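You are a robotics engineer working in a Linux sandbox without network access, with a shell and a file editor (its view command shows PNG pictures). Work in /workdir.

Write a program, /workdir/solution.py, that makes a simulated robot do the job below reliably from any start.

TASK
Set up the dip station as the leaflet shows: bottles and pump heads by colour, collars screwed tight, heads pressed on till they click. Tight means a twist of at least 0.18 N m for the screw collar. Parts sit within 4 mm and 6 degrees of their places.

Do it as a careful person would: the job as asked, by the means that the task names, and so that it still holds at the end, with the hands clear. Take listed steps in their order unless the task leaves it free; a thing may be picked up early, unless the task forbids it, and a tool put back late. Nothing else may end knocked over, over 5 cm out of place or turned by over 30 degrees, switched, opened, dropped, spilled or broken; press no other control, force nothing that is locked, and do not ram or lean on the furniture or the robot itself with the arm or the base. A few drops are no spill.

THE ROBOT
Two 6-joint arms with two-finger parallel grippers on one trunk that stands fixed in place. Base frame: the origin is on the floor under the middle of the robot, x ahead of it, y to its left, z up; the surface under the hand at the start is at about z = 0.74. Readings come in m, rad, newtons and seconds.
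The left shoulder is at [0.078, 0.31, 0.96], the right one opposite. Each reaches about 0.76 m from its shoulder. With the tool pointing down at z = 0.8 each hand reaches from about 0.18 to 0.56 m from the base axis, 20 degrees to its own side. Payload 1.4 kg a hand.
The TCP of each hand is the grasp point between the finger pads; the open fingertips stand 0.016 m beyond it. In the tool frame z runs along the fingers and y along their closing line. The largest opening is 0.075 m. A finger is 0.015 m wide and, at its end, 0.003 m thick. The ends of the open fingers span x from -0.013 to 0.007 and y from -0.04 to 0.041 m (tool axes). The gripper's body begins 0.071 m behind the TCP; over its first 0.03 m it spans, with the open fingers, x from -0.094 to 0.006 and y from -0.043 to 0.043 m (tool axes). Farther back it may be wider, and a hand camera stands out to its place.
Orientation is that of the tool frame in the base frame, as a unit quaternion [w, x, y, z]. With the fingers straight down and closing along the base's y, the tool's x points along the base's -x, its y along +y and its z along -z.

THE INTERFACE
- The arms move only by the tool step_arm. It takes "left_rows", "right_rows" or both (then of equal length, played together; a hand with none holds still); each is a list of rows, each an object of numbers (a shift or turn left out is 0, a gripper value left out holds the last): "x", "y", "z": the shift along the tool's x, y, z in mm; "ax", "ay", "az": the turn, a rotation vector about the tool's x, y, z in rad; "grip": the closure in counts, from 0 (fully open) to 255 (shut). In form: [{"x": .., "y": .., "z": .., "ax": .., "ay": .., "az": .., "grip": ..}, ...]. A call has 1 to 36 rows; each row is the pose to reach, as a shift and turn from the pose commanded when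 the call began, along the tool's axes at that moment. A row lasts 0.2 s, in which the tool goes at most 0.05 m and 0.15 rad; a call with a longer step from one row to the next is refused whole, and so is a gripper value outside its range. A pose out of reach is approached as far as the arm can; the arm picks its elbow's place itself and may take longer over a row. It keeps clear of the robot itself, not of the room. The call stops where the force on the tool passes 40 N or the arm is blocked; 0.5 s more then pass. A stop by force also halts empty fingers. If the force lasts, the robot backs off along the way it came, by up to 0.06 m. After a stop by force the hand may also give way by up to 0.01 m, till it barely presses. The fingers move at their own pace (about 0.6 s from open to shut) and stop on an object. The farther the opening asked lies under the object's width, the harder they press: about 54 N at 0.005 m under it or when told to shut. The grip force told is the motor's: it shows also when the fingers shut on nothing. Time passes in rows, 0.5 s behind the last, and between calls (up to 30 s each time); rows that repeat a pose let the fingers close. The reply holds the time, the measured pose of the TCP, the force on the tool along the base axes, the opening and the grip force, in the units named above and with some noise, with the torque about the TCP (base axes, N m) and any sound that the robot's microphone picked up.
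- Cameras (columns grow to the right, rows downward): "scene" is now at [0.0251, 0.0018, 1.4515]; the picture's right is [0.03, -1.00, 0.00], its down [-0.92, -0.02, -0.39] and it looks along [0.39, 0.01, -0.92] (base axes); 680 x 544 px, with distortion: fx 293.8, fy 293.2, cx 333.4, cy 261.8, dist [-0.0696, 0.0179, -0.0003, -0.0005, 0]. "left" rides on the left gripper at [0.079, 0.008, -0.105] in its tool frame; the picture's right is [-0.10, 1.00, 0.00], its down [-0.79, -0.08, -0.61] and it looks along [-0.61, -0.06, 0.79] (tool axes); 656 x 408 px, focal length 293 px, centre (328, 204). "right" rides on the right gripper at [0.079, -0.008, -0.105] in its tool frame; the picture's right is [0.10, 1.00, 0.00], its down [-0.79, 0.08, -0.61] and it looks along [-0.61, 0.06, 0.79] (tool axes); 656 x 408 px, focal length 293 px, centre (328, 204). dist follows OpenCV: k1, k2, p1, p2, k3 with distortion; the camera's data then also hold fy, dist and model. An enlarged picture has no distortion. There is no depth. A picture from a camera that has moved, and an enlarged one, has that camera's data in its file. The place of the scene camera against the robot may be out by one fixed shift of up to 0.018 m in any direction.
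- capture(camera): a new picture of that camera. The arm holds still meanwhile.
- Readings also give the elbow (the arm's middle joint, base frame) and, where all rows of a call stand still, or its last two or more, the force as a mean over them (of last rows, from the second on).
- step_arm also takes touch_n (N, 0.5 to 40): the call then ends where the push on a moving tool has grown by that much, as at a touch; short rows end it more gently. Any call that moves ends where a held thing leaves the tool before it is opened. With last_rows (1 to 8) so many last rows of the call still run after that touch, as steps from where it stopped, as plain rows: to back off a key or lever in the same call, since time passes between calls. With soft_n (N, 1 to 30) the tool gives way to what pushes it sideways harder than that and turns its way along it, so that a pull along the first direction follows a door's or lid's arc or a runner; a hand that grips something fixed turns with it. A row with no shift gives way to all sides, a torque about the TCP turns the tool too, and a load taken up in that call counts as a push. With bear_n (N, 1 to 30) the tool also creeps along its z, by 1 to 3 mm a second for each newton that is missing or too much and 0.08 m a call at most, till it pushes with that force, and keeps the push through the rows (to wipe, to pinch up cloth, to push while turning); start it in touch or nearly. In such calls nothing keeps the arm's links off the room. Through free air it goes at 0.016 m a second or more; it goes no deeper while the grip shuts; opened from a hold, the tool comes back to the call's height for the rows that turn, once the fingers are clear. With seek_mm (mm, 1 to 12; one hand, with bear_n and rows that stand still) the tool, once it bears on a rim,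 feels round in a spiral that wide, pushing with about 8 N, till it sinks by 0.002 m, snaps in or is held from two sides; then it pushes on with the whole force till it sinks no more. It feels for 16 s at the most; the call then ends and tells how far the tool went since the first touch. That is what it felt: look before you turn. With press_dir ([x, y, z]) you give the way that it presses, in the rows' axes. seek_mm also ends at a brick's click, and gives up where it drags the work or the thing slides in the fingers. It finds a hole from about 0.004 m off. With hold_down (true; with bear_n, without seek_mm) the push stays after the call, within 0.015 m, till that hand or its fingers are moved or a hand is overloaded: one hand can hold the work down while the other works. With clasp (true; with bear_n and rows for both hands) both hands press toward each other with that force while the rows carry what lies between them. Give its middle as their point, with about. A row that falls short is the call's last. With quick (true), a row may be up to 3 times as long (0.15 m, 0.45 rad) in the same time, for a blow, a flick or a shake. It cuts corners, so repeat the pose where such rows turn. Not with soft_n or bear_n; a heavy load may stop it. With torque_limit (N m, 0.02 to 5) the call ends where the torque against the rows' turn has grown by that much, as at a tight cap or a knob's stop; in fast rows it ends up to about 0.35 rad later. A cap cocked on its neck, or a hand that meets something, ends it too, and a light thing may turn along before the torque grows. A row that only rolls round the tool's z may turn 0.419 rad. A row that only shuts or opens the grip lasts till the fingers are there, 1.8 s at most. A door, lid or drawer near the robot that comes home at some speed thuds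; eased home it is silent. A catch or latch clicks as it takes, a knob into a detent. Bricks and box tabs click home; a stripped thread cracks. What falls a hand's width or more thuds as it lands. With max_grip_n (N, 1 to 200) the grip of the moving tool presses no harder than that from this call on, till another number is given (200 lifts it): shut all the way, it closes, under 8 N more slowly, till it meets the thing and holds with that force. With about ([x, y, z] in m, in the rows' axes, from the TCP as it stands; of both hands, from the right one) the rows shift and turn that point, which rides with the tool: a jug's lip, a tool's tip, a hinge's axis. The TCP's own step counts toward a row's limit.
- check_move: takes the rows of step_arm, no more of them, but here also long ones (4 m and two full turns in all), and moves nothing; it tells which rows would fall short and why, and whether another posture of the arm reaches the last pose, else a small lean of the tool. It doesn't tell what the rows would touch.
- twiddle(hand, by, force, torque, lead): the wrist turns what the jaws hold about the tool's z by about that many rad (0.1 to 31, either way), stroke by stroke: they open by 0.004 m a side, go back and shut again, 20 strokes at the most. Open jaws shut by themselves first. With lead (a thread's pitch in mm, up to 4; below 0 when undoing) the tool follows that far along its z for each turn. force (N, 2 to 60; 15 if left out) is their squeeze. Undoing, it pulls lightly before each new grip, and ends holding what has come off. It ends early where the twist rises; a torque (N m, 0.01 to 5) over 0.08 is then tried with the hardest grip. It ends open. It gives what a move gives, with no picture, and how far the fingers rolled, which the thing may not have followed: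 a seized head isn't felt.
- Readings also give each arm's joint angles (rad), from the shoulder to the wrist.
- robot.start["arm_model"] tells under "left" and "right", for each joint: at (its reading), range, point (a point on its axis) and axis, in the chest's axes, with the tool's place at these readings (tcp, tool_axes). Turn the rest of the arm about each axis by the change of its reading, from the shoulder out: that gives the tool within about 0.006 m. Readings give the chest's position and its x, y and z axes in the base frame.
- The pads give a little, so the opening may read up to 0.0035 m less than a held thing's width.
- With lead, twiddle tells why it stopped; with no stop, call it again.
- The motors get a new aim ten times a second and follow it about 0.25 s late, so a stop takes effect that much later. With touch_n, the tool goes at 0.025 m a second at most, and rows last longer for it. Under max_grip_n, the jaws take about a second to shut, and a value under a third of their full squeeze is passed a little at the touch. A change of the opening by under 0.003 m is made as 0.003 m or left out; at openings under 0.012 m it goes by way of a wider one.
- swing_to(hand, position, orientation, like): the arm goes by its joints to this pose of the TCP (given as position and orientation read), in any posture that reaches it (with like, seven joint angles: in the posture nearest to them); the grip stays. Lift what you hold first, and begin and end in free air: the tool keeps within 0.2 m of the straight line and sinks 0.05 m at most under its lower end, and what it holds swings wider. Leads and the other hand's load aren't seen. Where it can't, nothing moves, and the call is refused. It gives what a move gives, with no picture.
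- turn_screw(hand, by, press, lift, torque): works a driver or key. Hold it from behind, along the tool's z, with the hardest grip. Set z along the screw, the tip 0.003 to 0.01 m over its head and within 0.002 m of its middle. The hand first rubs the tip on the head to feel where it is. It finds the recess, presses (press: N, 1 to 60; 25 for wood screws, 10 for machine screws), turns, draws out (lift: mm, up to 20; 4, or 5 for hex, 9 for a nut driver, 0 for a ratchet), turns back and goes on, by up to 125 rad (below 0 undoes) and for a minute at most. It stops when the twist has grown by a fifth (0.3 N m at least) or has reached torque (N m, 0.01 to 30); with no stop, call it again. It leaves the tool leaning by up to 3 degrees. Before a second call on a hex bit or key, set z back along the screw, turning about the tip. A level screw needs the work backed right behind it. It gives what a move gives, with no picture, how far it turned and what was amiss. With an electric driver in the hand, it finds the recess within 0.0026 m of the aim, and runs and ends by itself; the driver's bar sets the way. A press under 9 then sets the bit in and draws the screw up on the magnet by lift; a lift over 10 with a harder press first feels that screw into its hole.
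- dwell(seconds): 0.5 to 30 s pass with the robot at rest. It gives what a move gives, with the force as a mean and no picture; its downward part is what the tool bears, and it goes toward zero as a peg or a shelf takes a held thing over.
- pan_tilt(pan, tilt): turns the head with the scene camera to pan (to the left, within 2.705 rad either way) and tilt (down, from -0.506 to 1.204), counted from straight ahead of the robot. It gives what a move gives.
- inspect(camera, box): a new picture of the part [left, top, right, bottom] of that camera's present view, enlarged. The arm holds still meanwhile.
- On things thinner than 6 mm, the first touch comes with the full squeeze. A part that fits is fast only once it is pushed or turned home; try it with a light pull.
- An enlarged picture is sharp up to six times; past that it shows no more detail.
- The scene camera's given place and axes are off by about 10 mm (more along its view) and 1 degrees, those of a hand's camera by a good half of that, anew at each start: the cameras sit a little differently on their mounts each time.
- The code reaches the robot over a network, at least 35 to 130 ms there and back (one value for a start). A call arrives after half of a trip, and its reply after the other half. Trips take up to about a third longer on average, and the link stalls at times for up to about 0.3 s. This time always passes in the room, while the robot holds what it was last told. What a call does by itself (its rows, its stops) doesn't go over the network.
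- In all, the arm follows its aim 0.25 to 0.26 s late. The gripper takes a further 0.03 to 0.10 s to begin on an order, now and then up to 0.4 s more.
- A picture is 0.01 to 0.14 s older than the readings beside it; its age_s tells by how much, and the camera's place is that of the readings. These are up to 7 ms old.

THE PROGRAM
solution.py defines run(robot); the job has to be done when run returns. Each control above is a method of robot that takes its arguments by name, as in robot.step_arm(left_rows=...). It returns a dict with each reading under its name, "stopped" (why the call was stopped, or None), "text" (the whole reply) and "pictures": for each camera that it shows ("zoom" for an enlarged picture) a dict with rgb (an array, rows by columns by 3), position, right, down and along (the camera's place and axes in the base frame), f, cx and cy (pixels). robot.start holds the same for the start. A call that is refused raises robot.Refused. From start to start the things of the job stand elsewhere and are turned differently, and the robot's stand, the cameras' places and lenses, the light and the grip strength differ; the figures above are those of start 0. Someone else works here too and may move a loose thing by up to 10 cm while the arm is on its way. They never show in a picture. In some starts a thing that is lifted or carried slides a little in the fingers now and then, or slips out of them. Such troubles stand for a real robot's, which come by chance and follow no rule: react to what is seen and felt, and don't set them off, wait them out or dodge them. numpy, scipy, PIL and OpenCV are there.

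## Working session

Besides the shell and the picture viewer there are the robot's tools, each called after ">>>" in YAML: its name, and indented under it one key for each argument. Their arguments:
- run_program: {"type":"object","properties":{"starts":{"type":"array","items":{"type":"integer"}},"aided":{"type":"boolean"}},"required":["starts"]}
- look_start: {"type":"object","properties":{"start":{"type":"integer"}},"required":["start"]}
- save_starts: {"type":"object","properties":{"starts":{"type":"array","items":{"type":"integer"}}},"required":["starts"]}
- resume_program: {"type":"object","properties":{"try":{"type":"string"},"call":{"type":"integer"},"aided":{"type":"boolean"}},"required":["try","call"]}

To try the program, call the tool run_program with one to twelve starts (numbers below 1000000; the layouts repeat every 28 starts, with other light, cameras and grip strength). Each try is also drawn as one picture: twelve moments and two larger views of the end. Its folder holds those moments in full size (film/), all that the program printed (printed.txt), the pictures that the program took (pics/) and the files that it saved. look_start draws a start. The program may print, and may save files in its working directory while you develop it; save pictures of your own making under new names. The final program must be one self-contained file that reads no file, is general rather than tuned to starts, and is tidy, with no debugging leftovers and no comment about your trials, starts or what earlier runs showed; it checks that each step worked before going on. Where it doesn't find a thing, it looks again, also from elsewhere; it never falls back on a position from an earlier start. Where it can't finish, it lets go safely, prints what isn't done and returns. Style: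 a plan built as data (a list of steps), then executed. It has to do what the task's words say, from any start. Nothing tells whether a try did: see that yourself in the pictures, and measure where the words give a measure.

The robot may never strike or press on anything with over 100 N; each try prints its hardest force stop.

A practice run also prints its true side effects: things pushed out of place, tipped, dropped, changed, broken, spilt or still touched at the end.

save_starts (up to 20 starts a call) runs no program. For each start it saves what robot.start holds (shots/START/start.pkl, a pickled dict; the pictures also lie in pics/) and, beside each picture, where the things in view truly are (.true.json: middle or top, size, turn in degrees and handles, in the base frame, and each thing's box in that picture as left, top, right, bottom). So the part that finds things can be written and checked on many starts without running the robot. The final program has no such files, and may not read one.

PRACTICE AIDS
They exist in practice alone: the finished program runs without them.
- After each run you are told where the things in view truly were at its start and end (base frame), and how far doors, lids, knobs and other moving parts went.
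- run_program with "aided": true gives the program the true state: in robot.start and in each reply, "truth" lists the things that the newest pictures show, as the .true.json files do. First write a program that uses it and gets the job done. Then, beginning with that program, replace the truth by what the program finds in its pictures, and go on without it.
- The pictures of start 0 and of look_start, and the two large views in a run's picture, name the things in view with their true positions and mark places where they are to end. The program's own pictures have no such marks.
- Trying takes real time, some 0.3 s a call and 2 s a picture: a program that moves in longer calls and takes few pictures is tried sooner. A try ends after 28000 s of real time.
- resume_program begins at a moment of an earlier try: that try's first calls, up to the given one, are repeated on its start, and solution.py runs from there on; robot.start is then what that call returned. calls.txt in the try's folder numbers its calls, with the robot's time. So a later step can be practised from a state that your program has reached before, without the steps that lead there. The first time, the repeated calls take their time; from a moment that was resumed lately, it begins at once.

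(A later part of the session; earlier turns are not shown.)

```bash
cd /workdir && grep -v "look\|confirm" runs/032_start4/log.txt | cut -c1-330 | sed "s/^\[[0-9]* [0-9]*s\]//; s/'//g"
```

```text
 TRUTH [(screw collar, [0.608, 0.085, 0.871], -78.0), (leaflet, [0.741, 0.261, 0.873], -83.0)]
 start yaw 34.7 [-0.01, 0.01, 0.0] [-1.6  0.1  0.3] 52.0 [(red di, -91.0, 807.0), (pump, -54.0, 834.0), (screw , -78.0, 871.0)]
 {name: screw collar, centre: [0.608, 0.085, 0.871], size: [0.038, 0.036, 0.018], yaw: -78.0, tilt: 0, foot_top_z: [0.862, 0.88]}
 stroke yaw -60.6 [-0.01, -0.06, 0.06] [-3.2  1.4  0.8] 36.2 [(red di, -91.0, 807.0), (pump, -54.0, 834.0), (screw , -173.0, 870.0)]
 stroke yaw -60.3 [0.01, 0.0, 0.06] [-4.5  0.6  1.6] 36.5 [(red di, -91.0, 807.0), (pump, -54.0, 834.0), (screw , 92.0, 869.0)]
 stroke yaw -60.3 [0.05, 0.0, 0.07] [-3.6  0.1 -1. ] 37.1 [(red di, -91.0, 807.0), (pump, -55.0, 834.0), (screw , -4.0, 869.0)]
 stroke yaw -61.0 [0.09, 0.12, 0.12] [-3.8 -0.2  2.2] 35.7 [(red di, -90.0, 807.0), (pump, -55.0, 834.0), (screw , -98.0, 868.0)]
 stroke yaw -61.0 [-0.07, -0.1, 0.04] [-3.2 -0.1 -0.2] 36.6 [(red di, -91.0, 807.0), (pump, -56.0, 834.0), (screw , 166.0, 867.0)]
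 stroke yaw -61.1 [0.02, -0.03, 0.03] [-3.6  0.3 -0.2] 37.0 [(red di, -91.0, 807.0), (pump, -55.0, 834.0), (screw , 72.0, 866.0)]
 gripped yaw 34.8 [-0.03, -0.08, -0.03] [-1.3  1.   0.8] 35.7 [(red di, -90.0, 807.0), (pump, -55.0, 834.0), (screw , 73.0, 866.0)]
 stroke yaw -61.8 [0.1, 0.08, 0.03] [-3.3 -0.5  3.1] 35.5 [(red di, -90.0, 807.0), (pump, -55.0, 834.0), (screw , -24.0, 865.0)]
 gripped yaw 35.3 [0.01, -0.02, 0.0] [-0.5  0.5  0.1] 37.0 [(red di, -90.0, 807.0), (pump, -57.0, 834.0), (screw , -24.0, 865.0)]
    robot: left stopped in row 16 (left hand): the torque grew by the amount asked; the commanded pose is now the measured one 
 stroke yaw -28.3 [0.13, 0.08, -0.23] [1.3 0.1 2.5] 37.0 [(red di, -90.0, 807.0), (pump, -57.0, 834.0), (screw , -88.0, 865.0)]
   twist yaw -28.4 [0.11, 0.03, -0.01] [-2.  -0.3  3.2] 37.0 [(red di, -90.0, 808.0), (pump, -57.0, 834.0), (screw , -88.0, 865.0)]
   twist yaw -29.0 [0.17, 0.02, 0.27] [-2.9 -0.6  1.3] 37.0 [(red di, -90.0, 808.0), (pump, -58.0, 835.0), (screw , -89.0, 866.0)]
   twist yaw -29.9 [0.19, -0.02, 0.43] [-4.5 -0.8  1.1] 37.0 [(red di, -90.0, 808.0), (pump, -58.0, 835.0), (screw , -90.0, 866.0)]
 opened yaw -31.3 [-0.03, 0.0, 0.0] [-3.   0.3 -0.1] 47.8 [(red di, -90.0, 807.0), (pump, -54.0, 834.0), (screw , -78.0, 865.0)]
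 later yaw -31.3 [-0.04, -0.04, 0.07] [-2.5  0.7  0.3] 47.8 [(red di, -90.0, 807.0), (pump, -54.0, 834.0), (screw , -78.0, 865.0)]
 moved yaw -11.3 [-0.06, -0.07, -0.04] [-2.9  2.1 -0.4] 47.8 [(red di, -90.0, 807.0), (pump, -54.0, 834.0), (screw , -78.0, 865.0)]
 gripped yaw -10.7 [0.0, -0.01, 0.02] [-1.6  0.9 -0.1] 36.3 [(red di, -90.0, 807.0), (pump, -54.0, 834.0), (screw , -77.0, 865.0)]
   twist yaw -11.6 [0.07, 0.0, 0.07] [ 0.8 -1.6  1.1] 36.3 [(red di, -90.0, 807.0), (pump, -54.0, 834.0), (screw , -78.0, 865.0)]
   twist yaw -13.3 [0.06, 0.02, 0.11] [ 1.  -1.8  1.4] 36.3 [(red di, -90.0, 807.0), (pump, -54.0, 834.0), (screw , -80.0, 865.0)]
   twist yaw -14.7 [0.1, 0.03, 0.07] [ 0.9 -1.7  1.5] 36.3 [(red di, -90.0, 807.0), (pump, -54.0, 834.0), (screw , -81.0, 865.0)]
   twist yaw -16.2 [0.05, 0.03, 0.1] [-0.1 -1.5  0.5] 36.2 [(red di, -91.0, 808.0), (pump, -55.0, 834.0), (screw , -83.0, 865.0)]
   twist yaw -17.8 [0.1, -0.01, 0.21] [-0.1 -1.6  1.5] 36.2 [(red di, -91.0, 808.0), (pump, -55.0, 835.0), (screw , -84.0, 866.0)]
   twist yaw -19.1 [0.14, 0.01, 0.3] [ 1.7 -2.7  0.9] 36.2 [(red di, -91.0, 808.0), (pump, -55.0, 835.0), (screw , -86.0, 866.0)]
   twist yaw -20.5 [0.19, 0.01, 0.48] [-1.2 -2.2 -0.5] 36.2 [(red di, -91.0, 808.0), (pump, -55.0, 835.0), (screw , -87.0, 866.0)]
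 opened yaw -21.6 [0.04, 0.03, -0.02] [-0.9 -0.4 -0.6] 47.2 [(red di, -90.0, 807.0), (pump, -48.0, 834.0), (screw , -76.0, 865.0)]
 later yaw -21.8 [0.01, 0.08, 0.01] [-0.9  0.2 -0.4] 47.2 [(red di, -90.0, 807.0), (pump, -48.0, 834.0), (screw , -76.0, 865.0)]
 moved yaw -11.1 [-0.01, -0.05, -0.03] [-3.  1.  1.] 47.2 [(red di, -90.0, 807.0), (pump, -48.0, 834.0), (screw , -76.0, 865.0)]
 gripped yaw -10.1 [0.04, -0.09, 0.02] [-2.2  1.2  0.1] 36.6 [(red di, -91.0, 807.0), (pump, -46.0, 834.0), (screw , -72.0, 865.0)]
   twist yaw -11.3 [0.01, -0.01, 0.05] [ 0.8 -1.5  0.6] 36.6 [(red di, -91.0, 807.0), (pump, -46.0, 834.0), (screw , -74.0, 865.0)]
   twist yaw -12.9 [0.02, 0.0, 0.09] [ 0.6 -1.4 -0.3] 36.6 [(red di, -91.0, 808.0), (pump, -46.0, 835.0), (screw , -75.0, 866.0)]
   twist yaw -14.4 [0.0, 0.03, 0.07] [ 1.5 -1.6  0.2] 36.6 [(red di, -91.0, 808.0), (pump, -46.0, 835.0), (screw , -77.0, 866.0)]
   twist yaw -16.5 [0.06, 0.08, 0.05] [ 0.5 -1.4  1.4] 36.6 [(red di, -91.0, 808.0), (pump, -46.0, 835.0), (screw , -79.0, 866.0)]
   twist yaw -18.1 [0.07, -0.03, 0.18] [-1.1 -0.7 -0.9] 36.6 [(red di, -91.0, 808.0), (pump, -46.0, 835.0), (screw , -80.0, 866.0)]
   twist yaw -19.9 [0.02, 0.02, 0.15] [ 0.3 -1.7 -0.7] 36.6 [(red di, -91.0, 808.0), (pump, -46.0, 835.0), (screw , -82.0, 866.0)]
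   twist yaw -21.3 [0.09, -0.06, 0.28] [ 0.9 -2.5 -0.8] 36.6 [(red di, -91.0, 808.0), (pump, -46.0, 835.0), (screw , -84.0, 866.0)]
 opened yaw -22.2 [0.01, 0.03, 0.03] [ 0.3 -0.7 -0.7] 47.7 [(red di, -89.0, 807.0), (pump, -36.0, 834.0), (screw , -69.0, 865.0)]
 later yaw -22.2 [0.02, 0.01, 0.01] [ 0.5 -0.2 -0.7] 47.7 [(red di, -89.0, 807.0), (pump, -36.0, 834.0), (screw , -69.0, 865.0)]
 moved yaw -11.1 [0.0, 0.01, -0.03] [-0.7  1.4 -0.1] 47.7 [(red di, -89.0, 807.0), (pump, -36.0, 834.0), (screw , -69.0, 865.0)]
 gripped yaw -10.9 [0.08, -0.01, -0.04] [-0.8  0.2  0.8] 37.0 [(red di, -90.0, 807.0), (pump, -36.0, 834.0), (screw , -70.0, 865.0)]
 opened yaw -10.9 [0.0, -0.03, -0.05] [-1.2  0.7  0.4] 48.0 [(red di, -90.0, 807.0), (pump, -36.0, 834.0), (screw , -70.0, 865.0)]
 off yaw -10.0 [0.0, -0.04, -0.03] [ 2.  -0.3  0. ] 48.0 [(red di, -90.0, 807.0), (pump, -36.0, 834.0), (screw , -70.0, 865.0)]
 END
```

```bash
cd /workdir; ls; wc -l src/*.py tools/*.py; ls runs | tail -20; df -h /workdir | tail -1
```

```text
pics
runs
shots
solution.py
src
start0
tools
view
    82 src/a_math.py
   129 src/b_solid.py
    81 src/c_models.py
   328 src/d_vision.py
   277 src/e_arm.py
   198 src/f_scene.py
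   174 src/g_plan.py
   272 src/h_job.py
    31 tools/base.py
     8 tools/build.py
    70 tools/dev.py
    26 tools/dry.py
     5 tools/ed.py
    13 tools/exp_collar1.py
   117 tools/hooks.py
    34 tools/kin.py
    15 tools/mont.py
    18 tools/offline.py
    38 tools/shape.py
    60 tools/shapes.py
    26 tools/world.py
  2002 total
018_start3
019_start3
020_start3
021_start3
022_start3
023_start3
024_start3
025_start3
026_start1
026_start2
026_start4
026_start5
026_start6
026_start7
027_start6
028_start6
029_start6
030_start6
031_start6
032_start4
/dev/vda        252G  2.7G   79G   4% /
```

```bash
cd /workdir; cat src/h_job.py
```

```text
# ---------------------------------------------------------------- the job

VIEWS = ((0.30, 0.14, 0.29, -12, 20), (0.42, 0.20, 0.25, -35, 38), (0.33, 0.33, 0.28, 8, 18), (0.34, 0.25, 0.24, -45, 0))
MORE_VIEWS = ((0.28, 0.22, 0.22, 0, -5), (0.42, 0.40, 0.25, -35, 10), (0.42, 0.10, 0.24, 30, 25), (0.36, 0.06, 0.25, -10, 10),
              (0.30, 0.42, 0.24, 10, 0), (0.48, 0.30, 0.27, 0, 35))


class Job:
    def __init__(self, robot):
        self.scene = Scene(robot)
        self.planner = Planner(self.scene)
        self.hands = self.scene.hands

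    def other(self, hand):
        return self.hands[hand is self.hands[0]]

    def travel(self, hand, goal, opening=None):
        reply = hand.follow(self.planner.route(hand, goal, 0.018 if hand.held else 0.03), opening)
        if reply['stopped']:
            raise Trouble(f"the {hand.side} hand was stopped on its way: {reply['stopped']}")

    def park(self, hand, point=None):
        """Takes a hand aside, from where it looks at a point if one is given."""
        goal = view_pose(hand, PARK) if point is None else watch_pose(hand, point)
        if norm(difference(hand.pose, goal) * [1, 1, 1, *[0 if point is None else .3] * 3]) > 0.03:
            self.travel(hand, goal, FULL_OPENING)
            self.scene.look(hand)

    def survey(self):
        scene = self.scene
        for hand in self.hands:
            scene.calibrate_camera(hand)
        for views in (VIEWS, MORE_VIEWS):
            for hand in self.hands:
                self.park(self.other(hand))
                for view in views:
                    self.travel(hand, view_pose(hand, view))
                    picture, = scene.look(hand)
                    for thing in scene.things[:-3]:
                        if not thing.found and (thing is scene.station or scene.station.found):
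                            scene.find(picture, thing)
                    scene.read_labels(picture)
                    if scene.rack.found and not scene.pumps[0].found:
                        for pump, y in zip(scene.pumps, RACK_Y):
                            scene.place(pump, scene.rack.world @ pose(np.array([0, y, RACK_TOP - FLANGE]) * MM),
                                        spread((2, 2, .5), (.5, .5, 0)))
            if all(thing.found for thing in scene.things) and scene.labels():
                break
        self.order = scene.labels()
        scene.station.solids = station_solids(self.order)

    def take(self, hand, thing, grasp):
        scene, width = self.scene, thing.kind.width
        self.travel(hand, backed_off(thing.world @ grasp), FULL_OPENING)
        pictures = scene.look(hand, focus=thing)
        if not scene.confirm(pictures, thing, thing.on_table(6, 6)):
            scene.find_again(pictures[0], thing)
            raise Trouble(f"the {thing.name} isn't where it was")
        hand.move(backed_off(thing.world @ grasp, 24 * MM), 0.01, opening=width + 14 * MM)
        hand.settle(backed_off(thing.world @ grasp, 24 * MM), 1.5 * MM, 2)
        hand.move(thing.world @ grasp, 0.005, touch_n=8)
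        if norm(hand.pose[:3, 3] - (thing.world @ grasp)[:3, 3]) > 9 * MM:
            raise Trouble(f'the fingers met something at the {thing.name}')
        scene.confirm(scene.look(hand, focus=thing), thing, thing.on_table(2, 2))
        hand.settle(thing.world @ grasp, 1.2 * MM, 3)
        hand.still(2, 0.)
        say('  gripped', hand.opening / MM, difference(hand.pose, thing.world @ grasp) / U, hand.force)
        if abs(hand.opening - width) > 5 * MM:
            raise Trouble(f'the fingers missed the {thing.name}')
        lift = self.planner.way_out(thing)
        scene.pick_up(hand, thing)
        hand.move(raised(hand.pose, lift), 0.008)
        scene.look(self.other(hand), focus=thing)
        scene.confirm(scene.look(hand, focus=thing), thing, thing.in_grip(4, 5))

    def watch(self, hand, thing, *beside):
        """Looks at a thing with the hand at work and, enlarged, with the other one."""
        middle = apply(thing.world, thing.skin.mean(0))
        pictures = self.scene.look(hand, thing) + self.scene.look(self.other(hand), thing, middle)
        return self.scene.confirm(pictures, thing, thing.in_grip(5, 5) if thing.parent else thing.doubt(4, 4, 3, 4), *beside)

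    def line_up(self, hand, goal, *beside):
        """Brings the held thing to a pose, which goal() gives by what is known, till the cameras agree."""
        thing = hand.held
        for _ in range(3):
            seen = self.watch(hand, thing, *beside)
            miss = difference(thing.world, goal())
            say('  line up', miss / U)
            if seen and norm(miss * [1, 1, .25, .04, .04, .06]) < 1.3 * MM:
                return
            hand.settle(goal() @ inverse(thing.local), 0.8 * MM, 6)

    def let_go(self, hand, rest, doubt):
        """Opens and backs off. The thing is taken to come to rest as high and as level as the given pose."""
        thing = hand.held
        hand.still(2, thing.kind.width + 7 * MM)
        hand.held = None
        spin = yaw_of(thing.world[:3, :3] @ rest[:3, :3].T)
        self.scene.place(thing, pose(np.r_[thing.position[:2], rest[2, 3]], turn(UP * spin) @ rest[:3, :3]), doubt)
        hand.move(backed_off(hand.pose), 0.01)
        hand.still(1, FULL_OPENING)

    def relays(self, thing):
        """Places where a thing may be put down to be taken anew, in groups from the handiest on."""
        scene = self.scene
        if thing in scene.pumps:
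            return [[Place(raised(bottle.world, (NECK_TOP - FLANGE) * MM), (FLANGE + 8) * MM) for bottle in scene.bottles.values()
                     if all(norm(bottle.position - pump.position) > 0.03 for pump in scene.pumps)]]
        groups = []
        for x in (0.44, 0.36):
            spots = [upright((x, y, TABLE), yaw) for y in np.arange(-0.24, 0.25, 0.06)
                     for yaw in np.arange(0, thing.kind.period, 45) * DEG]
            groups.append([Place(spot, 20 * MM) for spot in spots
                           if gaps(scene.known(thing), apply(spot, thing.skin)).min() > 20 * MM])
        return groups

    def fetch(self, thing, goal):
        """Gets a thing into a hand over its goal, regrasping on the way as needed. Returns the hand and the final pose."""
        for _ in range(4):
            hop, last = self.planner.hop(thing, goal, self.relays(thing))
            hand = hop.hand
            say('HOP', thing.name, hand.side, 'lean %.0f' % (tilt_of(hop.grasp @ np.diag([1, -1, -1, 1])) / DEG), last, hop.place.pose[:3, 3] / MM)
            self.park(self.other(hand), raised(hop.place.pose, hop.place.lift)[:3, 3])
            self.take(hand, thing, hop.grasp)
            self.travel(hand, raised(hop.place.pose, hop.place.lift) @ inverse(thing.local))
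            self.scene.belief.loosen(thing, thing.in_grip(1, 1))
            if last:
                return hand, hop.place.pose
            self.watch(hand, thing)
            self.lower(hand, raised(hop.place.pose, -4 * MM), 3)
            self.let_go(hand, hop.place.pose, thing.on_table(1.5, 1.5))
            self.watch(hand, thing)
        raise Trouble(f"the {thing.name} can't be brought to its place")

    def lower(self, hand, goal, force, step=0.003):
        """Moves the held thing toward a goal till it is pushed back this hard. Returns how far above it stays."""
        hand.move(goal @ inverse(hand.held.local), step, touch_n=force)
        say('  lowered', difference(hand.held.world, goal) / U, hand.force)
        return hand.held.position[2] - goal[2, 3]

    def insert(self, thing, base, seat, depth):
        """Puts a thing into a seat of this depth, given in the axes of its base."""
        hand, goal = self.fetch(thing, Place(base.world @ seat, depth + 10 * MM))
        seat = inverse(base.world) @ goal
        self.line_up(hand, lambda: raised(base.world @ seat, depth + 6 * MM), base)
        if self.lower(hand, raised(base.world @ seat, -3 * MM), 5) > 3 * MM + depth / 3:
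            hand.still(3, bear_n=8, seek_mm=4)
            self.lower(hand, raised(base.world @ seat, -3 * MM), 6)
        thing.seated = True
        self.let_go(hand, base.world @ seat, thing.doubt(1.5, 1.5, 1.5, 1.5))
        self.watch(hand, thing, base)
        say('SEATED', thing.name, difference(thing.world, base.world @ seat) / U)

    def put_pan(self):
        self.insert(self.scene.pan, self.scene.station, pose(np.array([RECESS_X, 0, PLATE_TOP]) * MM), (RECESS_TOP - PLATE_TOP) * MM)

    def put_bottle(self, pocket):
        self.insert(self.scene.bottles[self.order[pocket]], self.scene.station,
                    pose(np.array([0, POCKET_Y[pocket], PLATE_TOP]) * MM), (POCKET_TOP - PLATE_TOP) * MM)

    def put_pump(self, pocket):
        self.insert(self.scene.pumps[pocket], self.scene.bottles[self.order[pocket]], pose(UP * (NECK_TOP - FLANGE) * MM), FLANGE * MM)

    def put_collar(self, pocket):
        pump, bottle, collar = self.scene.pumps[pocket], self.scene.bottles[self.order[pocket]], self.scene.collars[pocket]
        top = raised(pump.world, STEM_TOP * MM)
        hand, goal = self.fetch(collar, Place(raised(bottle.world, THREAD_START * MM), top[2, 3] - bottle.position[2] - (THREAD_START - 10) * MM))
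        self.line_up(hand, lambda: pose(apply(pump.world, UP * (STEM_TOP - 3) * MM + UP * 8 * MM), goal[:3, :3]), pump, bottle)
        for height in (STEM_TOP - 12, BARREL_TOP - 12, FLANGE - 4):
            self.lower(hand, pose(apply(pump.world, UP * height * MM), goal[:3, :3]), 3)
        self.let_go(hand, goal, collar.doubt(2, 3, 1, 0))
        self.watch(hand, collar, pump, bottle)
        collar.seated = True
        say('HUNG', difference(collar.world, bottle.world) / U)

    def screw_collar(self, pocket):
        scene = self.scene
        pump, bottle, collar = scene.pumps[pocket], scene.bottles[self.order[pocket]], scene.collars[pocket]
        hand, lean, first, last = self.planner.arc(collar)
        last, width = max(last, first - 100 * DEG), collar.kind.width
        say('ARC', hand.side, lean / DEG, first / DEG, last / DEG)
        self.park(self.other(hand), collar.position)
        grasp = lambda heading: pose(collar.position) @ grasp_of(collar.kind, heading, lean)
        self.travel(hand, backed_off(grasp(first)), width + 14 * MM)
        self.watch(hand, collar, pump, bottle)
        hand.move(grasp(first), 0.006, touch_n=8)
        turned = 0
        while turned < 8 * np.pi:
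            if turned < 1:
                scene.confirm(scene.look(hand, collar), collar, collar.doubt(1, 2, 1, 0), pump, bottle)
            hand.settle(grasp(first), 1.8 * MM, 3)
            hand.still(2, 0.)
            start = hand.pose
            reply = hand.follow([swung(start, collar.position, angle, angle * PITCH * MM / (2 * np.pi))
                                 for angle in -np.arange(0.08, first - last, 0.08)], torque_limit=0.3)
            stroke = -yaw_of(hand.pose @ inverse(start))
            turned += stroke
            say('  stroke %.0f %.0f' % (stroke / DEG, turned / DEG), np.round(hand.torque, 2).tolist(), hand.force, difference(collar.world, bottle.world)[:3] / MM)
            if reply['stopped']:
                for _ in range(5):
                    hand.follow([swung(hand.pose, collar.position, -0.03)], rest=3)
                    say('    twist', -yaw_of(hand.pose @ inverse(start)) / DEG, np.round(hand.torque, 2).tolist())
                    if hand.torque[2] > 0.4:
                        break
                self.other(hand).picture(); say('    before release', [t['yaw'] for t in DEV['truth'] if 'collar' in t['name'] and t['centre'][2] > .85])
            height = max(collar.position[2] - stroke * PITCH * MM / (2 * np.pi), bottle.position[2] + THREAD_END * MM)
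            scene.place(collar, pose(np.r_[apply(bottle.world, UP * THREAD_END * MM)[:2], height]), collar.doubt(.5, .7, .5, 0))
            hand.still(2, width + 10 * MM)
            if reply['stopped']:
                break
            hand.follow([grasp(heading) for heading in np.linspace(first - stroke, first, int(stroke / 0.12) + 2)[1:]])
        hand.move(backed_off(hand.pose), 0.01)
        self.watch(hand, collar, pump, bottle)
        say('TIGHT', difference(collar.world, bottle.world) / U, [t['yaw'] for t in DEV['truth'] if 'collar' in t['name'] and t['centre'][2] > .85])

    def snap_on(self, hand):
        """Presses the held thing down ever harder till it clicks, and eases off again. Returns whether it clicked."""
        eased, resting = hand.aim, hand.force[2]
        for _ in range(9):
            reply = hand.press(4, 2)
            clicked = 'snap' in reply['text'] or 'click' in reply['text']
            say('  press', hand.force)
            if clicked or reply['stopped'] or max(hand.force[2] - resting, norm(hand.force) - 2) > 31:
                break
        if not reply['stopped']:
            hand.play([*np.linspace(hand.aim, eased + 0.06 * (hand.aim - eased), 5)[1:]])
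        self.scene.belief.loosen(hand.frame, 3 * hand.SLACK)
        return clicked

    def put_head(self, pocket):
        scene = self.scene
        pump, bottle, head = scene.pumps[pocket], scene.bottles[self.order[pocket]], scene.heads[self.order[pocket]]
        over = lambda height: pose(apply(pump.world, UP * (STEM_TOP * MM + height)), scene.station.world[:3, :3])
        hand, _ = self.fetch(head, Place(over(-SOCKET * MM), (SOCKET + 10) * MM))
        for _ in range(4):
            self.line_up(hand, lambda: over(4 * MM), pump, bottle)
            for force in (3, 4):
                self.lower(hand, over(-12 * MM), force, 0.002)
                self.watch(hand, head, pump, bottle)
                miss = difference(head.world, over(0))
                say('ON', miss / U)
                if miss[2] < -1 * MM or norm(miss[:2]) > 2 * MM:
                    break
            if norm(miss[:2]) < 2.5 * MM:
                head.seated = self.snap_on(hand)
                self.watch(hand, head, pump, bottle)
                if head.seated or head.position[2] < over((1.5 - SOCKET) * MM)[2, 3]:
                    break
            hand.move(raised(hand.pose, over(5 * MM)[2, 3] - head.position[2]), 0.003)
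        else:
            raise Trouble(f"the {head.name} doesn't click on")
        head.seated = True
        askew = difference(head.world, over(0))[5]
        if abs(askew) > 2 * DEG:
            hand.move(swung(hand.pose, head.position, -askew), 0.005)
        self.let_go(hand, over(-SOCKET * MM), head.doubt(2, 2, 1.5, 3))
        self.watch(hand, head, pump, bottle)
        say('HEAD', difference(head.world, over(0)) / U)

    def plan(self):
        return [('survey', self.survey, ()), ('pan', self.put_pan, ()), *(('bottle', self.put_bottle, (k,)) for k in (1, 0, 2)),
                *(('pump', self.put_pump, (k,)) for k in (0, 1, 2)),
                *((name, action, (k,)) for k in (0, 1, 2) for name, action in (('collar', self.put_collar), ('screw', self.screw_collar))),
                *(('head', self.put_head, (k,)) for k in (1, 0, 2))]


def run(robot):
    job = Job(robot)
    for name, action, arguments in job.plan():
        action(*arguments)
```

```bash
cd /workdir; cat src/e_arm.py
```

```text
# ---------------------------------------------------------------- arms

JOINTS = [0, 1, 3, 4, 5, 6]
FRICTION = np.array([1.2, 5.5, 1.5, 11, 10, 7.5]) * 1e-3
BACKLASH = np.array([2.7, 1.6, 1, 1, 2.5, 1]) * 1e-3
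COMPLIANCE = np.array([5, 5, 4, 85, 85, 85]) * 1e-3
FULL_OPENING = 75 * MM


class Trouble(Exception):
    """A step didn't work; it may be tried again."""


class Linkage:
    """An arm as the robot describes it: a turning base, three parallel joints, a wrist swing and a roll."""

    def __init__(self, model, chest):
        points = apply(chest, np.array(model['point'])[JOINTS])
        axes = unit(np.array(model['axis'])[JOINTS]) @ chest[:3, :3].T
        tool = chest @ pose(model['tcp'], Rotation.from_matrix(np.array(model['tool_axes']).T).as_matrix())
        wrist = points[4] + axes[4] * ((points[5] - points[4]) @ axes[4])
        self.base = np.r_[points[0, :2], points[1, 2]]
        self.lengths = norm(np.diff([self.base, *points[1:4], wrist], axis=0))
        self.wrist = apply(inverse(tool), wrist)
        start = self.angles(tool[None])[0]
        senses = np.sign(np.sum(axes * [difference(p, tool)[3:] for p in self.reach(start + 0.1 * np.eye(6))[0]], 1))
        self.limits = np.sort(start + senses * (np.array(model['range']).T - model['at'])[:, JOINTS], 0)

    def reach(self, angles):
        """Tool poses for rows of joint angles, and the places of shoulder, elbow, wrist pitch and wrist."""
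        slopes = np.c_[np.full(len(angles), np.pi / 2), np.cumsum(angles[:, 1:4], 1)]
        out = np.c_[np.cos(angles[:, 0]), np.sin(angles[:, 0]), np.zeros(len(angles))]
        links = np.sin(slopes)[..., None] * out[:, None] + np.cos(slopes)[..., None] * UP
        joints = self.base + np.cumsum(links * self.lengths[:, None], 1)
        poses = np.tile(np.eye(4), (len(angles), 1, 1))
        poses[:, :3, :3] = Rotation.from_euler('ZYX', np.c_[angles[:, 0], slopes[:, 3], angles[:, 4]]).as_matrix() @ \
            turn(angles[:, 5:] * UP)
        poses[:, :3, 3] = joints[:, 3] - poses[:, :3, :3] @ self.wrist
        return poses, joints

    def angles(self, poses):
        """Joint angles for tool poses; the elbow is straight for those out of reach."""
        inset, upper, lower, last = self.lengths
        wrist = poses[:, :3, 3] + poses[:, :3, :3] @ self.wrist - self.base
        heading = np.arctan2(wrist[:, 1], wrist[:, 0])
        axes = turn(-heading[:, None] * UP) @ poses[:, :3, :3]
        slope = np.arctan2(axes[:, 0, 2], axes[:, 2, 2]) % (2 * np.pi)
        out, up = norm(wrist[:, :2]) - inset - last * np.sin(slope), wrist[:, 2] - last * np.cos(slope)
        bend = np.arccos(np.clip((out ** 2 + up ** 2 - upper ** 2 - lower ** 2) / (2 * upper * lower), -1, 1))
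        shoulder = np.arctan2(out, up) - np.arctan2(lower * np.sin(bend), upper + lower * np.cos(bend))
        return np.c_[heading, shoulder, bend, slope - shoulder - bend, -np.arcsin(np.clip(axes[:, 1, 2], -1, 1)),
                     np.arctan2(axes[:, 1, 0], axes[:, 1, 1])]

    def room(self, angles):
        """How far each posture is from a joint's limit or a straight elbow, in rad."""
        limit = np.minimum(angles - self.limits[0], self.limits[1] - angles).min(1)
        return np.minimum(limit, np.minimum((angles[:, 2] - 0.2) / 2, 1.3 - np.abs(angles[:, 4])))

    def sag(self, angles, calibration):
        """What the joints truly stand beyond their readings: an offset, and a give under the arm's weight."""
        poses, joints = self.reach(angles)
        out = poses[:, None, :3, 3] - joints
        side = np.c_[-np.sin(angles[:, 0]), np.cos(angles[:, 0]), np.zeros(len(angles))]
        axes = np.stack([side, side, side, unit(np.cross(side, joints[:, 3] - joints[:, 2]))], 1)
        return calibration[:6] - np.pad(np.cross(axes, out)[..., 2] * calibration[6:10], ((0, 0), (1, 1)))

    def true_poses(self, angles, calibration):
        base, tool = self.misplacement(calibration)
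        return base @ self.reach(angles + self.sag(angles, calibration))[0] @ tool

    def read_angles(self, poses, calibration):
        """The joint readings at which the tool truly stands at these poses."""
        base, tool = self.misplacement(calibration)
        angles = self.angles(inverse(base) @ poses @ inverse(tool))
        readings = angles - self.sag(angles - calibration[:6], calibration)
        readings[angles[:, 2] == 0, 2] = 0
        return readings

    def misplacement(self, calibration):
        return nudged(pose(self.base), calibration[10:16]) @ pose(-self.base), nudged(np.eye(4), calibration[16:])

    def sensitivity(self, angles, calibration):
        """How the true pose changes with each number of the calibration."""
        here = self.true_poses(angles[None], calibration)[0]
        return np.array([difference(self.true_poses(angles[None], calibration + step)[0], here)
                         for step in np.eye(len(calibration)) * 1e-5]).T / 1e-5

    def calibration_spread(self):
        """Joint offsets, gives, and misplacements of base and tool; the base makes up for the offsets near the robot."""
        root = block_diag(np.diag([.7, 1, 1, 3.5, 2.5, 3]) * DEG, np.eye(4) * 0.025, spread((5, 5, 8), .5), spread(1, .25))
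        home = self.angles(pose(self.base + [.26, 0, .05], tool_axes(0, 0))[None])[0]
        root[10:13, :10] = -self.sensitivity(home, np.zeros(len(root)))[:3, :10] @ root[:10, :10]
        return root


class Belief:
    """The joint covariance of all that is estimated, in named blocks."""

    def __init__(self):
        self.blocks, self.covariance = {}, np.zeros((0, 0))

    def loosen(self, key, root, keep=1.):
        """Scales what is known about a block by keep, and adds doubt."""
        if key not in self.blocks:
            self.blocks[key] = slice(len(self.covariance), len(self.covariance) + len(root))
            self.covariance = np.pad(self.covariance, (0, len(root)))
        block = self.blocks[key]
        self.covariance[block] *= keep
        self.covariance[:, block] *= keep
        self.covariance[block, block] += root @ root.T

    def rows(self, parts):
        """A pose's change as a linear map of the whole state, from its map of each block."""
        out = np.zeros((6, len(self.covariance)))
        for key, part in parts.items():
            out[:, self.blocks[key]] = part
        return out


class Hand:
    """One arm: where its tool truly is, and how to move it there."""

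    SLACK, JOLT = spread(1, 0.2), spread(0.6, 0.1)

    def __init__(self, robot, side, belief, hands):
        self.robot, self.side, self.belief, self.hands = robot, side, belief, hands
        start = robot.start
        self.sign = 1 if side == 'left' else -1
        self.linkage = Linkage(start['arm_model'][side], pose(start['chest position'], np.array(start['chest axes']).T))
        self.frame = Frame(side, PALM)
        self.fingers = [Frame('finger', finger_solids(s, s == self.sign), parent=self.frame) for s in (1, -1)]
        lens = start['pictures'][side]
        self.lens = np.array(lens['rgb'].shape[1::-1]), lens['f'], np.array([lens['cx'], lens['cy']])
        self.told_mount = inverse(self.told_pose(start)) @ camera_pose(lens)
        self.camera = Frame('camera', local=self.told_mount, parent=self.frame)
        self.tint, self.held = np.zeros(3), None
        root = self.linkage.calibration_spread()
        self.calibration, self.slack, self.backlash = np.zeros(len(root)), np.zeros(6), np.zeros(6)
        belief.loosen(self, root)
        belief.loosen(self.frame, self.SLACK)
        self.angles = self.readings = self.aim = self.linkage.angles(self.told_pose(start)[None])[0]
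        self.read(start)

    @property
    def pose(self):
        return self.frame.local

    def told_pose(self, reply):
        w, x, y, z = reply[self.side + '_orientation']
        return pose(reply[self.side + '_position'], Rotation.from_quat([x, y, z, w]).as_matrix())

    def locate(self, told, aims=()):
        """Takes in a reading of the tool's pose, reached by way of these joint aims."""
        readings, way = self.linkage.angles(told[None])[0], [self.readings]
        for aim in aims:
            way.append(np.clip(way[-1], aim - FRICTION, aim + FRICTION))
        way = [self.readings, *np.where(np.abs(way - way[-1]) < 0.008, readings, way)[1:], readings]
        for step in np.diff(way, axis=0):
            self.backlash = np.clip(self.backlash - step, -BACKLASH, BACKLASH)
        moved = np.abs(way - self.readings).max()
        keep = np.exp(-moved / 0.25)
        self.belief.loosen(self.frame, self.SLACK * np.sqrt(1 - keep ** 2) + self.JOLT * min(moved / 0.006, 1) * keep, keep)
        self.readings, self.angles, self.slack = readings, readings + self.backlash, self.slack * keep
        self.frame.local = nudged(self.linkage.true_poses(self.angles[None], self.calibration)[0], self.slack)

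    def read(self, reply, aims=()):
        self.locate(self.told_pose(reply), aims)
        self.opening = reply[self.side + '_opening']
        self.force = np.array(reply.get(self.side + '_mean force', reply[self.side + '_force']), float)
        self.torque = np.array(reply[self.side + '_torque'], float)
        for finger, side in zip(self.fingers, (1, -1)):
            finger.local = pose([0, side * self.opening / 2, 0])

    def dependence(self):
        return {self: self.linkage.sensitivity(self.angles, self.calibration), self.frame: np.eye(6)}

    def correct(self, change):
        """Takes in a change of what is believed; what the calibration doesn't explain of it counts as slack."""
        self.frame.local = nudged(self.pose, self.belief.rows(self.dependence()) @ change)
        self.calibration = self.calibration + change[self.belief.blocks[self]]
        self.slack = difference(self.pose, self.linkage.true_poses(self.angles[None], self.calibration)[0])

    def call(self, name, aims=(), **arguments):
        try:
            reply = getattr(self.robot, name)(**arguments)
        except self.robot.Refused as refusal:
            raise Trouble(f'the robot refused a call: {refusal}') from None
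        for hand in self.hands:
            if hand.side + '_orientation' in reply:
                hand.read(reply, aims if hand is self and not reply['stopped'] else ())
        return reply

    def picture(self, zoom=None):
        """A new picture; round a point to zoom on, it is enlarged till a pixel there is under half a millimetre."""
        if zoom is None:
            data = self.call('capture', camera=self.side)['pictures'][self.side]
        else:
            (size, focal, centre), point = self.lens, apply(inverse(self.camera.world), zoom)
            half = size / 2 * np.clip(0.45 * MM * focal / point[2], 0.2, 1)
            middle = np.clip(point[:2] / point[2] * focal + centre, half, size - half)
            data = self.call('inspect', camera=self.side, box=[int(v) for v in (*middle - half, *middle + half)])['pictures']['zoom']
        self.locate(camera_pose(data) @ inverse(self.told_mount))
        fingers = [Frame('finger', f.solids, f.local, self.frame) for f in self.fingers]
        return Picture(data, self.camera, [self.frame] + fingers, self.tint)

    def postures(self, poses):
        return self.linkage.read_angles(np.asarray(poses), self.calibration)

    def follow(self, path, opening=None, rest=1, **options):
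        """Plays true tool poses, leading each joint by its friction and backlash. What load or push there is stays."""
        band = FRICTION + BACKLASH
        lead = np.clip((self.aim - self.angles) / band, -1, 1)
        self.aim, aims, last = self.angles + lead * band, [], self.angles
        for angles in self.postures([nudged(p, -self.slack) for p in path]):
            lead, last = np.clip(lead + (angles - last) / 0.003, -1, 1), angles
            aims.append(angles + lead * band)
        return self.play(aims + aims[-1:] * rest, opening, **options)

    def play(self, aims, opening=None, **options):
        """Plays joint aims as rows, split where they are too long, until a call is stopped."""
        ends = [self.aim, *aims]
        poses = self.linkage.reach(np.array(ends))[0]
        counts = [int(norm(difference(a, b).reshape(2, 3) / [[0.045], [0.135]]).max()) + 1 for a, b in zip(poses, poses[1:])]
        aims = [aim for a, b, count in zip(ends, aims, counts) for aim in np.linspace(a, b, count + 1)[1:]]
        for first in range(0, len(aims), 36):
            start, *poses = self.linkage.reach(np.array([self.aim, *aims[first:first + 36]]))[0]
            steps = [difference(inverse(start) @ p, np.eye(4)) * [1e3, 1e3, 1e3, 1, 1, 1] for p in poses]
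            rows = [dict(zip(('x', 'y', 'z', 'ax', 'ay', 'az'), map(float, step))) for step in steps]
            if opening is not None:
                rows[0]['grip'] = int(np.clip(255 * (1 - opening / FULL_OPENING), 0, 255))
            if 'bear_n' in options:
                options['press_dir'] = [float(v) for v in -start[2, :3]]
            reply = self.call('step_arm', aims[first:first + 36], **{self.side + '_rows': rows}, **options)
            self.aim = self.readings if reply['stopped'] or 'bear_n' in options else aims[first + len(rows) - 1]
            if reply['stopped']:
                break
        return reply

    def still(self, rows=1, opening=None, **options):
        return self.play([self.aim] * rows, opening, **options)

    def press(self, force, rows):
        """Adds to the downward push, leading each soft joint by what it gives, so that the tool keeps its pose."""
        here, *moved = self.linkage.reach(np.vstack([self.angles, self.angles + 1e-4 * np.eye(6)]))[0][:, 2, 3]
        give = force * COMPLIANCE * (here - np.array(moved)) / 1e-4
        return self.play([self.aim + give * min(row / rows, 1) for row in range(1, rows + 3)])

    def move(self, goal, step=0.02, **options):
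        return self.follow(between(self.pose, goal, step), **options)

    def settle(self, goal, tolerance=0.8 * MM, tries=5):
        """Brings the tool, or the foot of what it holds, onto a goal close by. Returns the miss that is left."""
        point = self.held.local if self.held else np.eye(4)
        for attempt in range(tries + 1):
            miss = difference(goal @ point, self.pose @ point)
            if attempt == tries or norm(miss * [1, 1, .35, .04, .04, .06]) < tolerance:
                return miss
            self.move(goal, rest=0)


def camera_pose(data):
    return pose(data['position'], Rotation.from_matrix(np.array([data['right'], data['down'], data['along']]).T).as_matrix())


def between(a, b, step, long_way=False):
    """Poses on the straight way from a to b, b included; the turn about the upright is made apart from the rest."""
    spin = yaw_of(b[:3, :3] @ a[:3, :3].T)
    lean = turn_vector(turn(-UP * spin) @ b[:3, :3] @ a[:3, :3].T)
    spin -= long_way * np.sign(spin) * 2 * np.pi
    count = int(max(norm(b[:3, 3] - a[:3, 3]), 0.3 * (abs(spin) + norm(lean))) / step) + 1
    shares = np.arange(1, count + 1)[:, None] / count
    poses = np.tile(np.eye(4), (count, 1, 1))
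    poses[:, :3, 3] = a[:3, 3] + shares * (b[:3, 3] - a[:3, 3])
    poses[:, :3, :3] = turn(shares * spin * UP) @ turn(shares * lean) @ a[:3, :3]
    return poses
```

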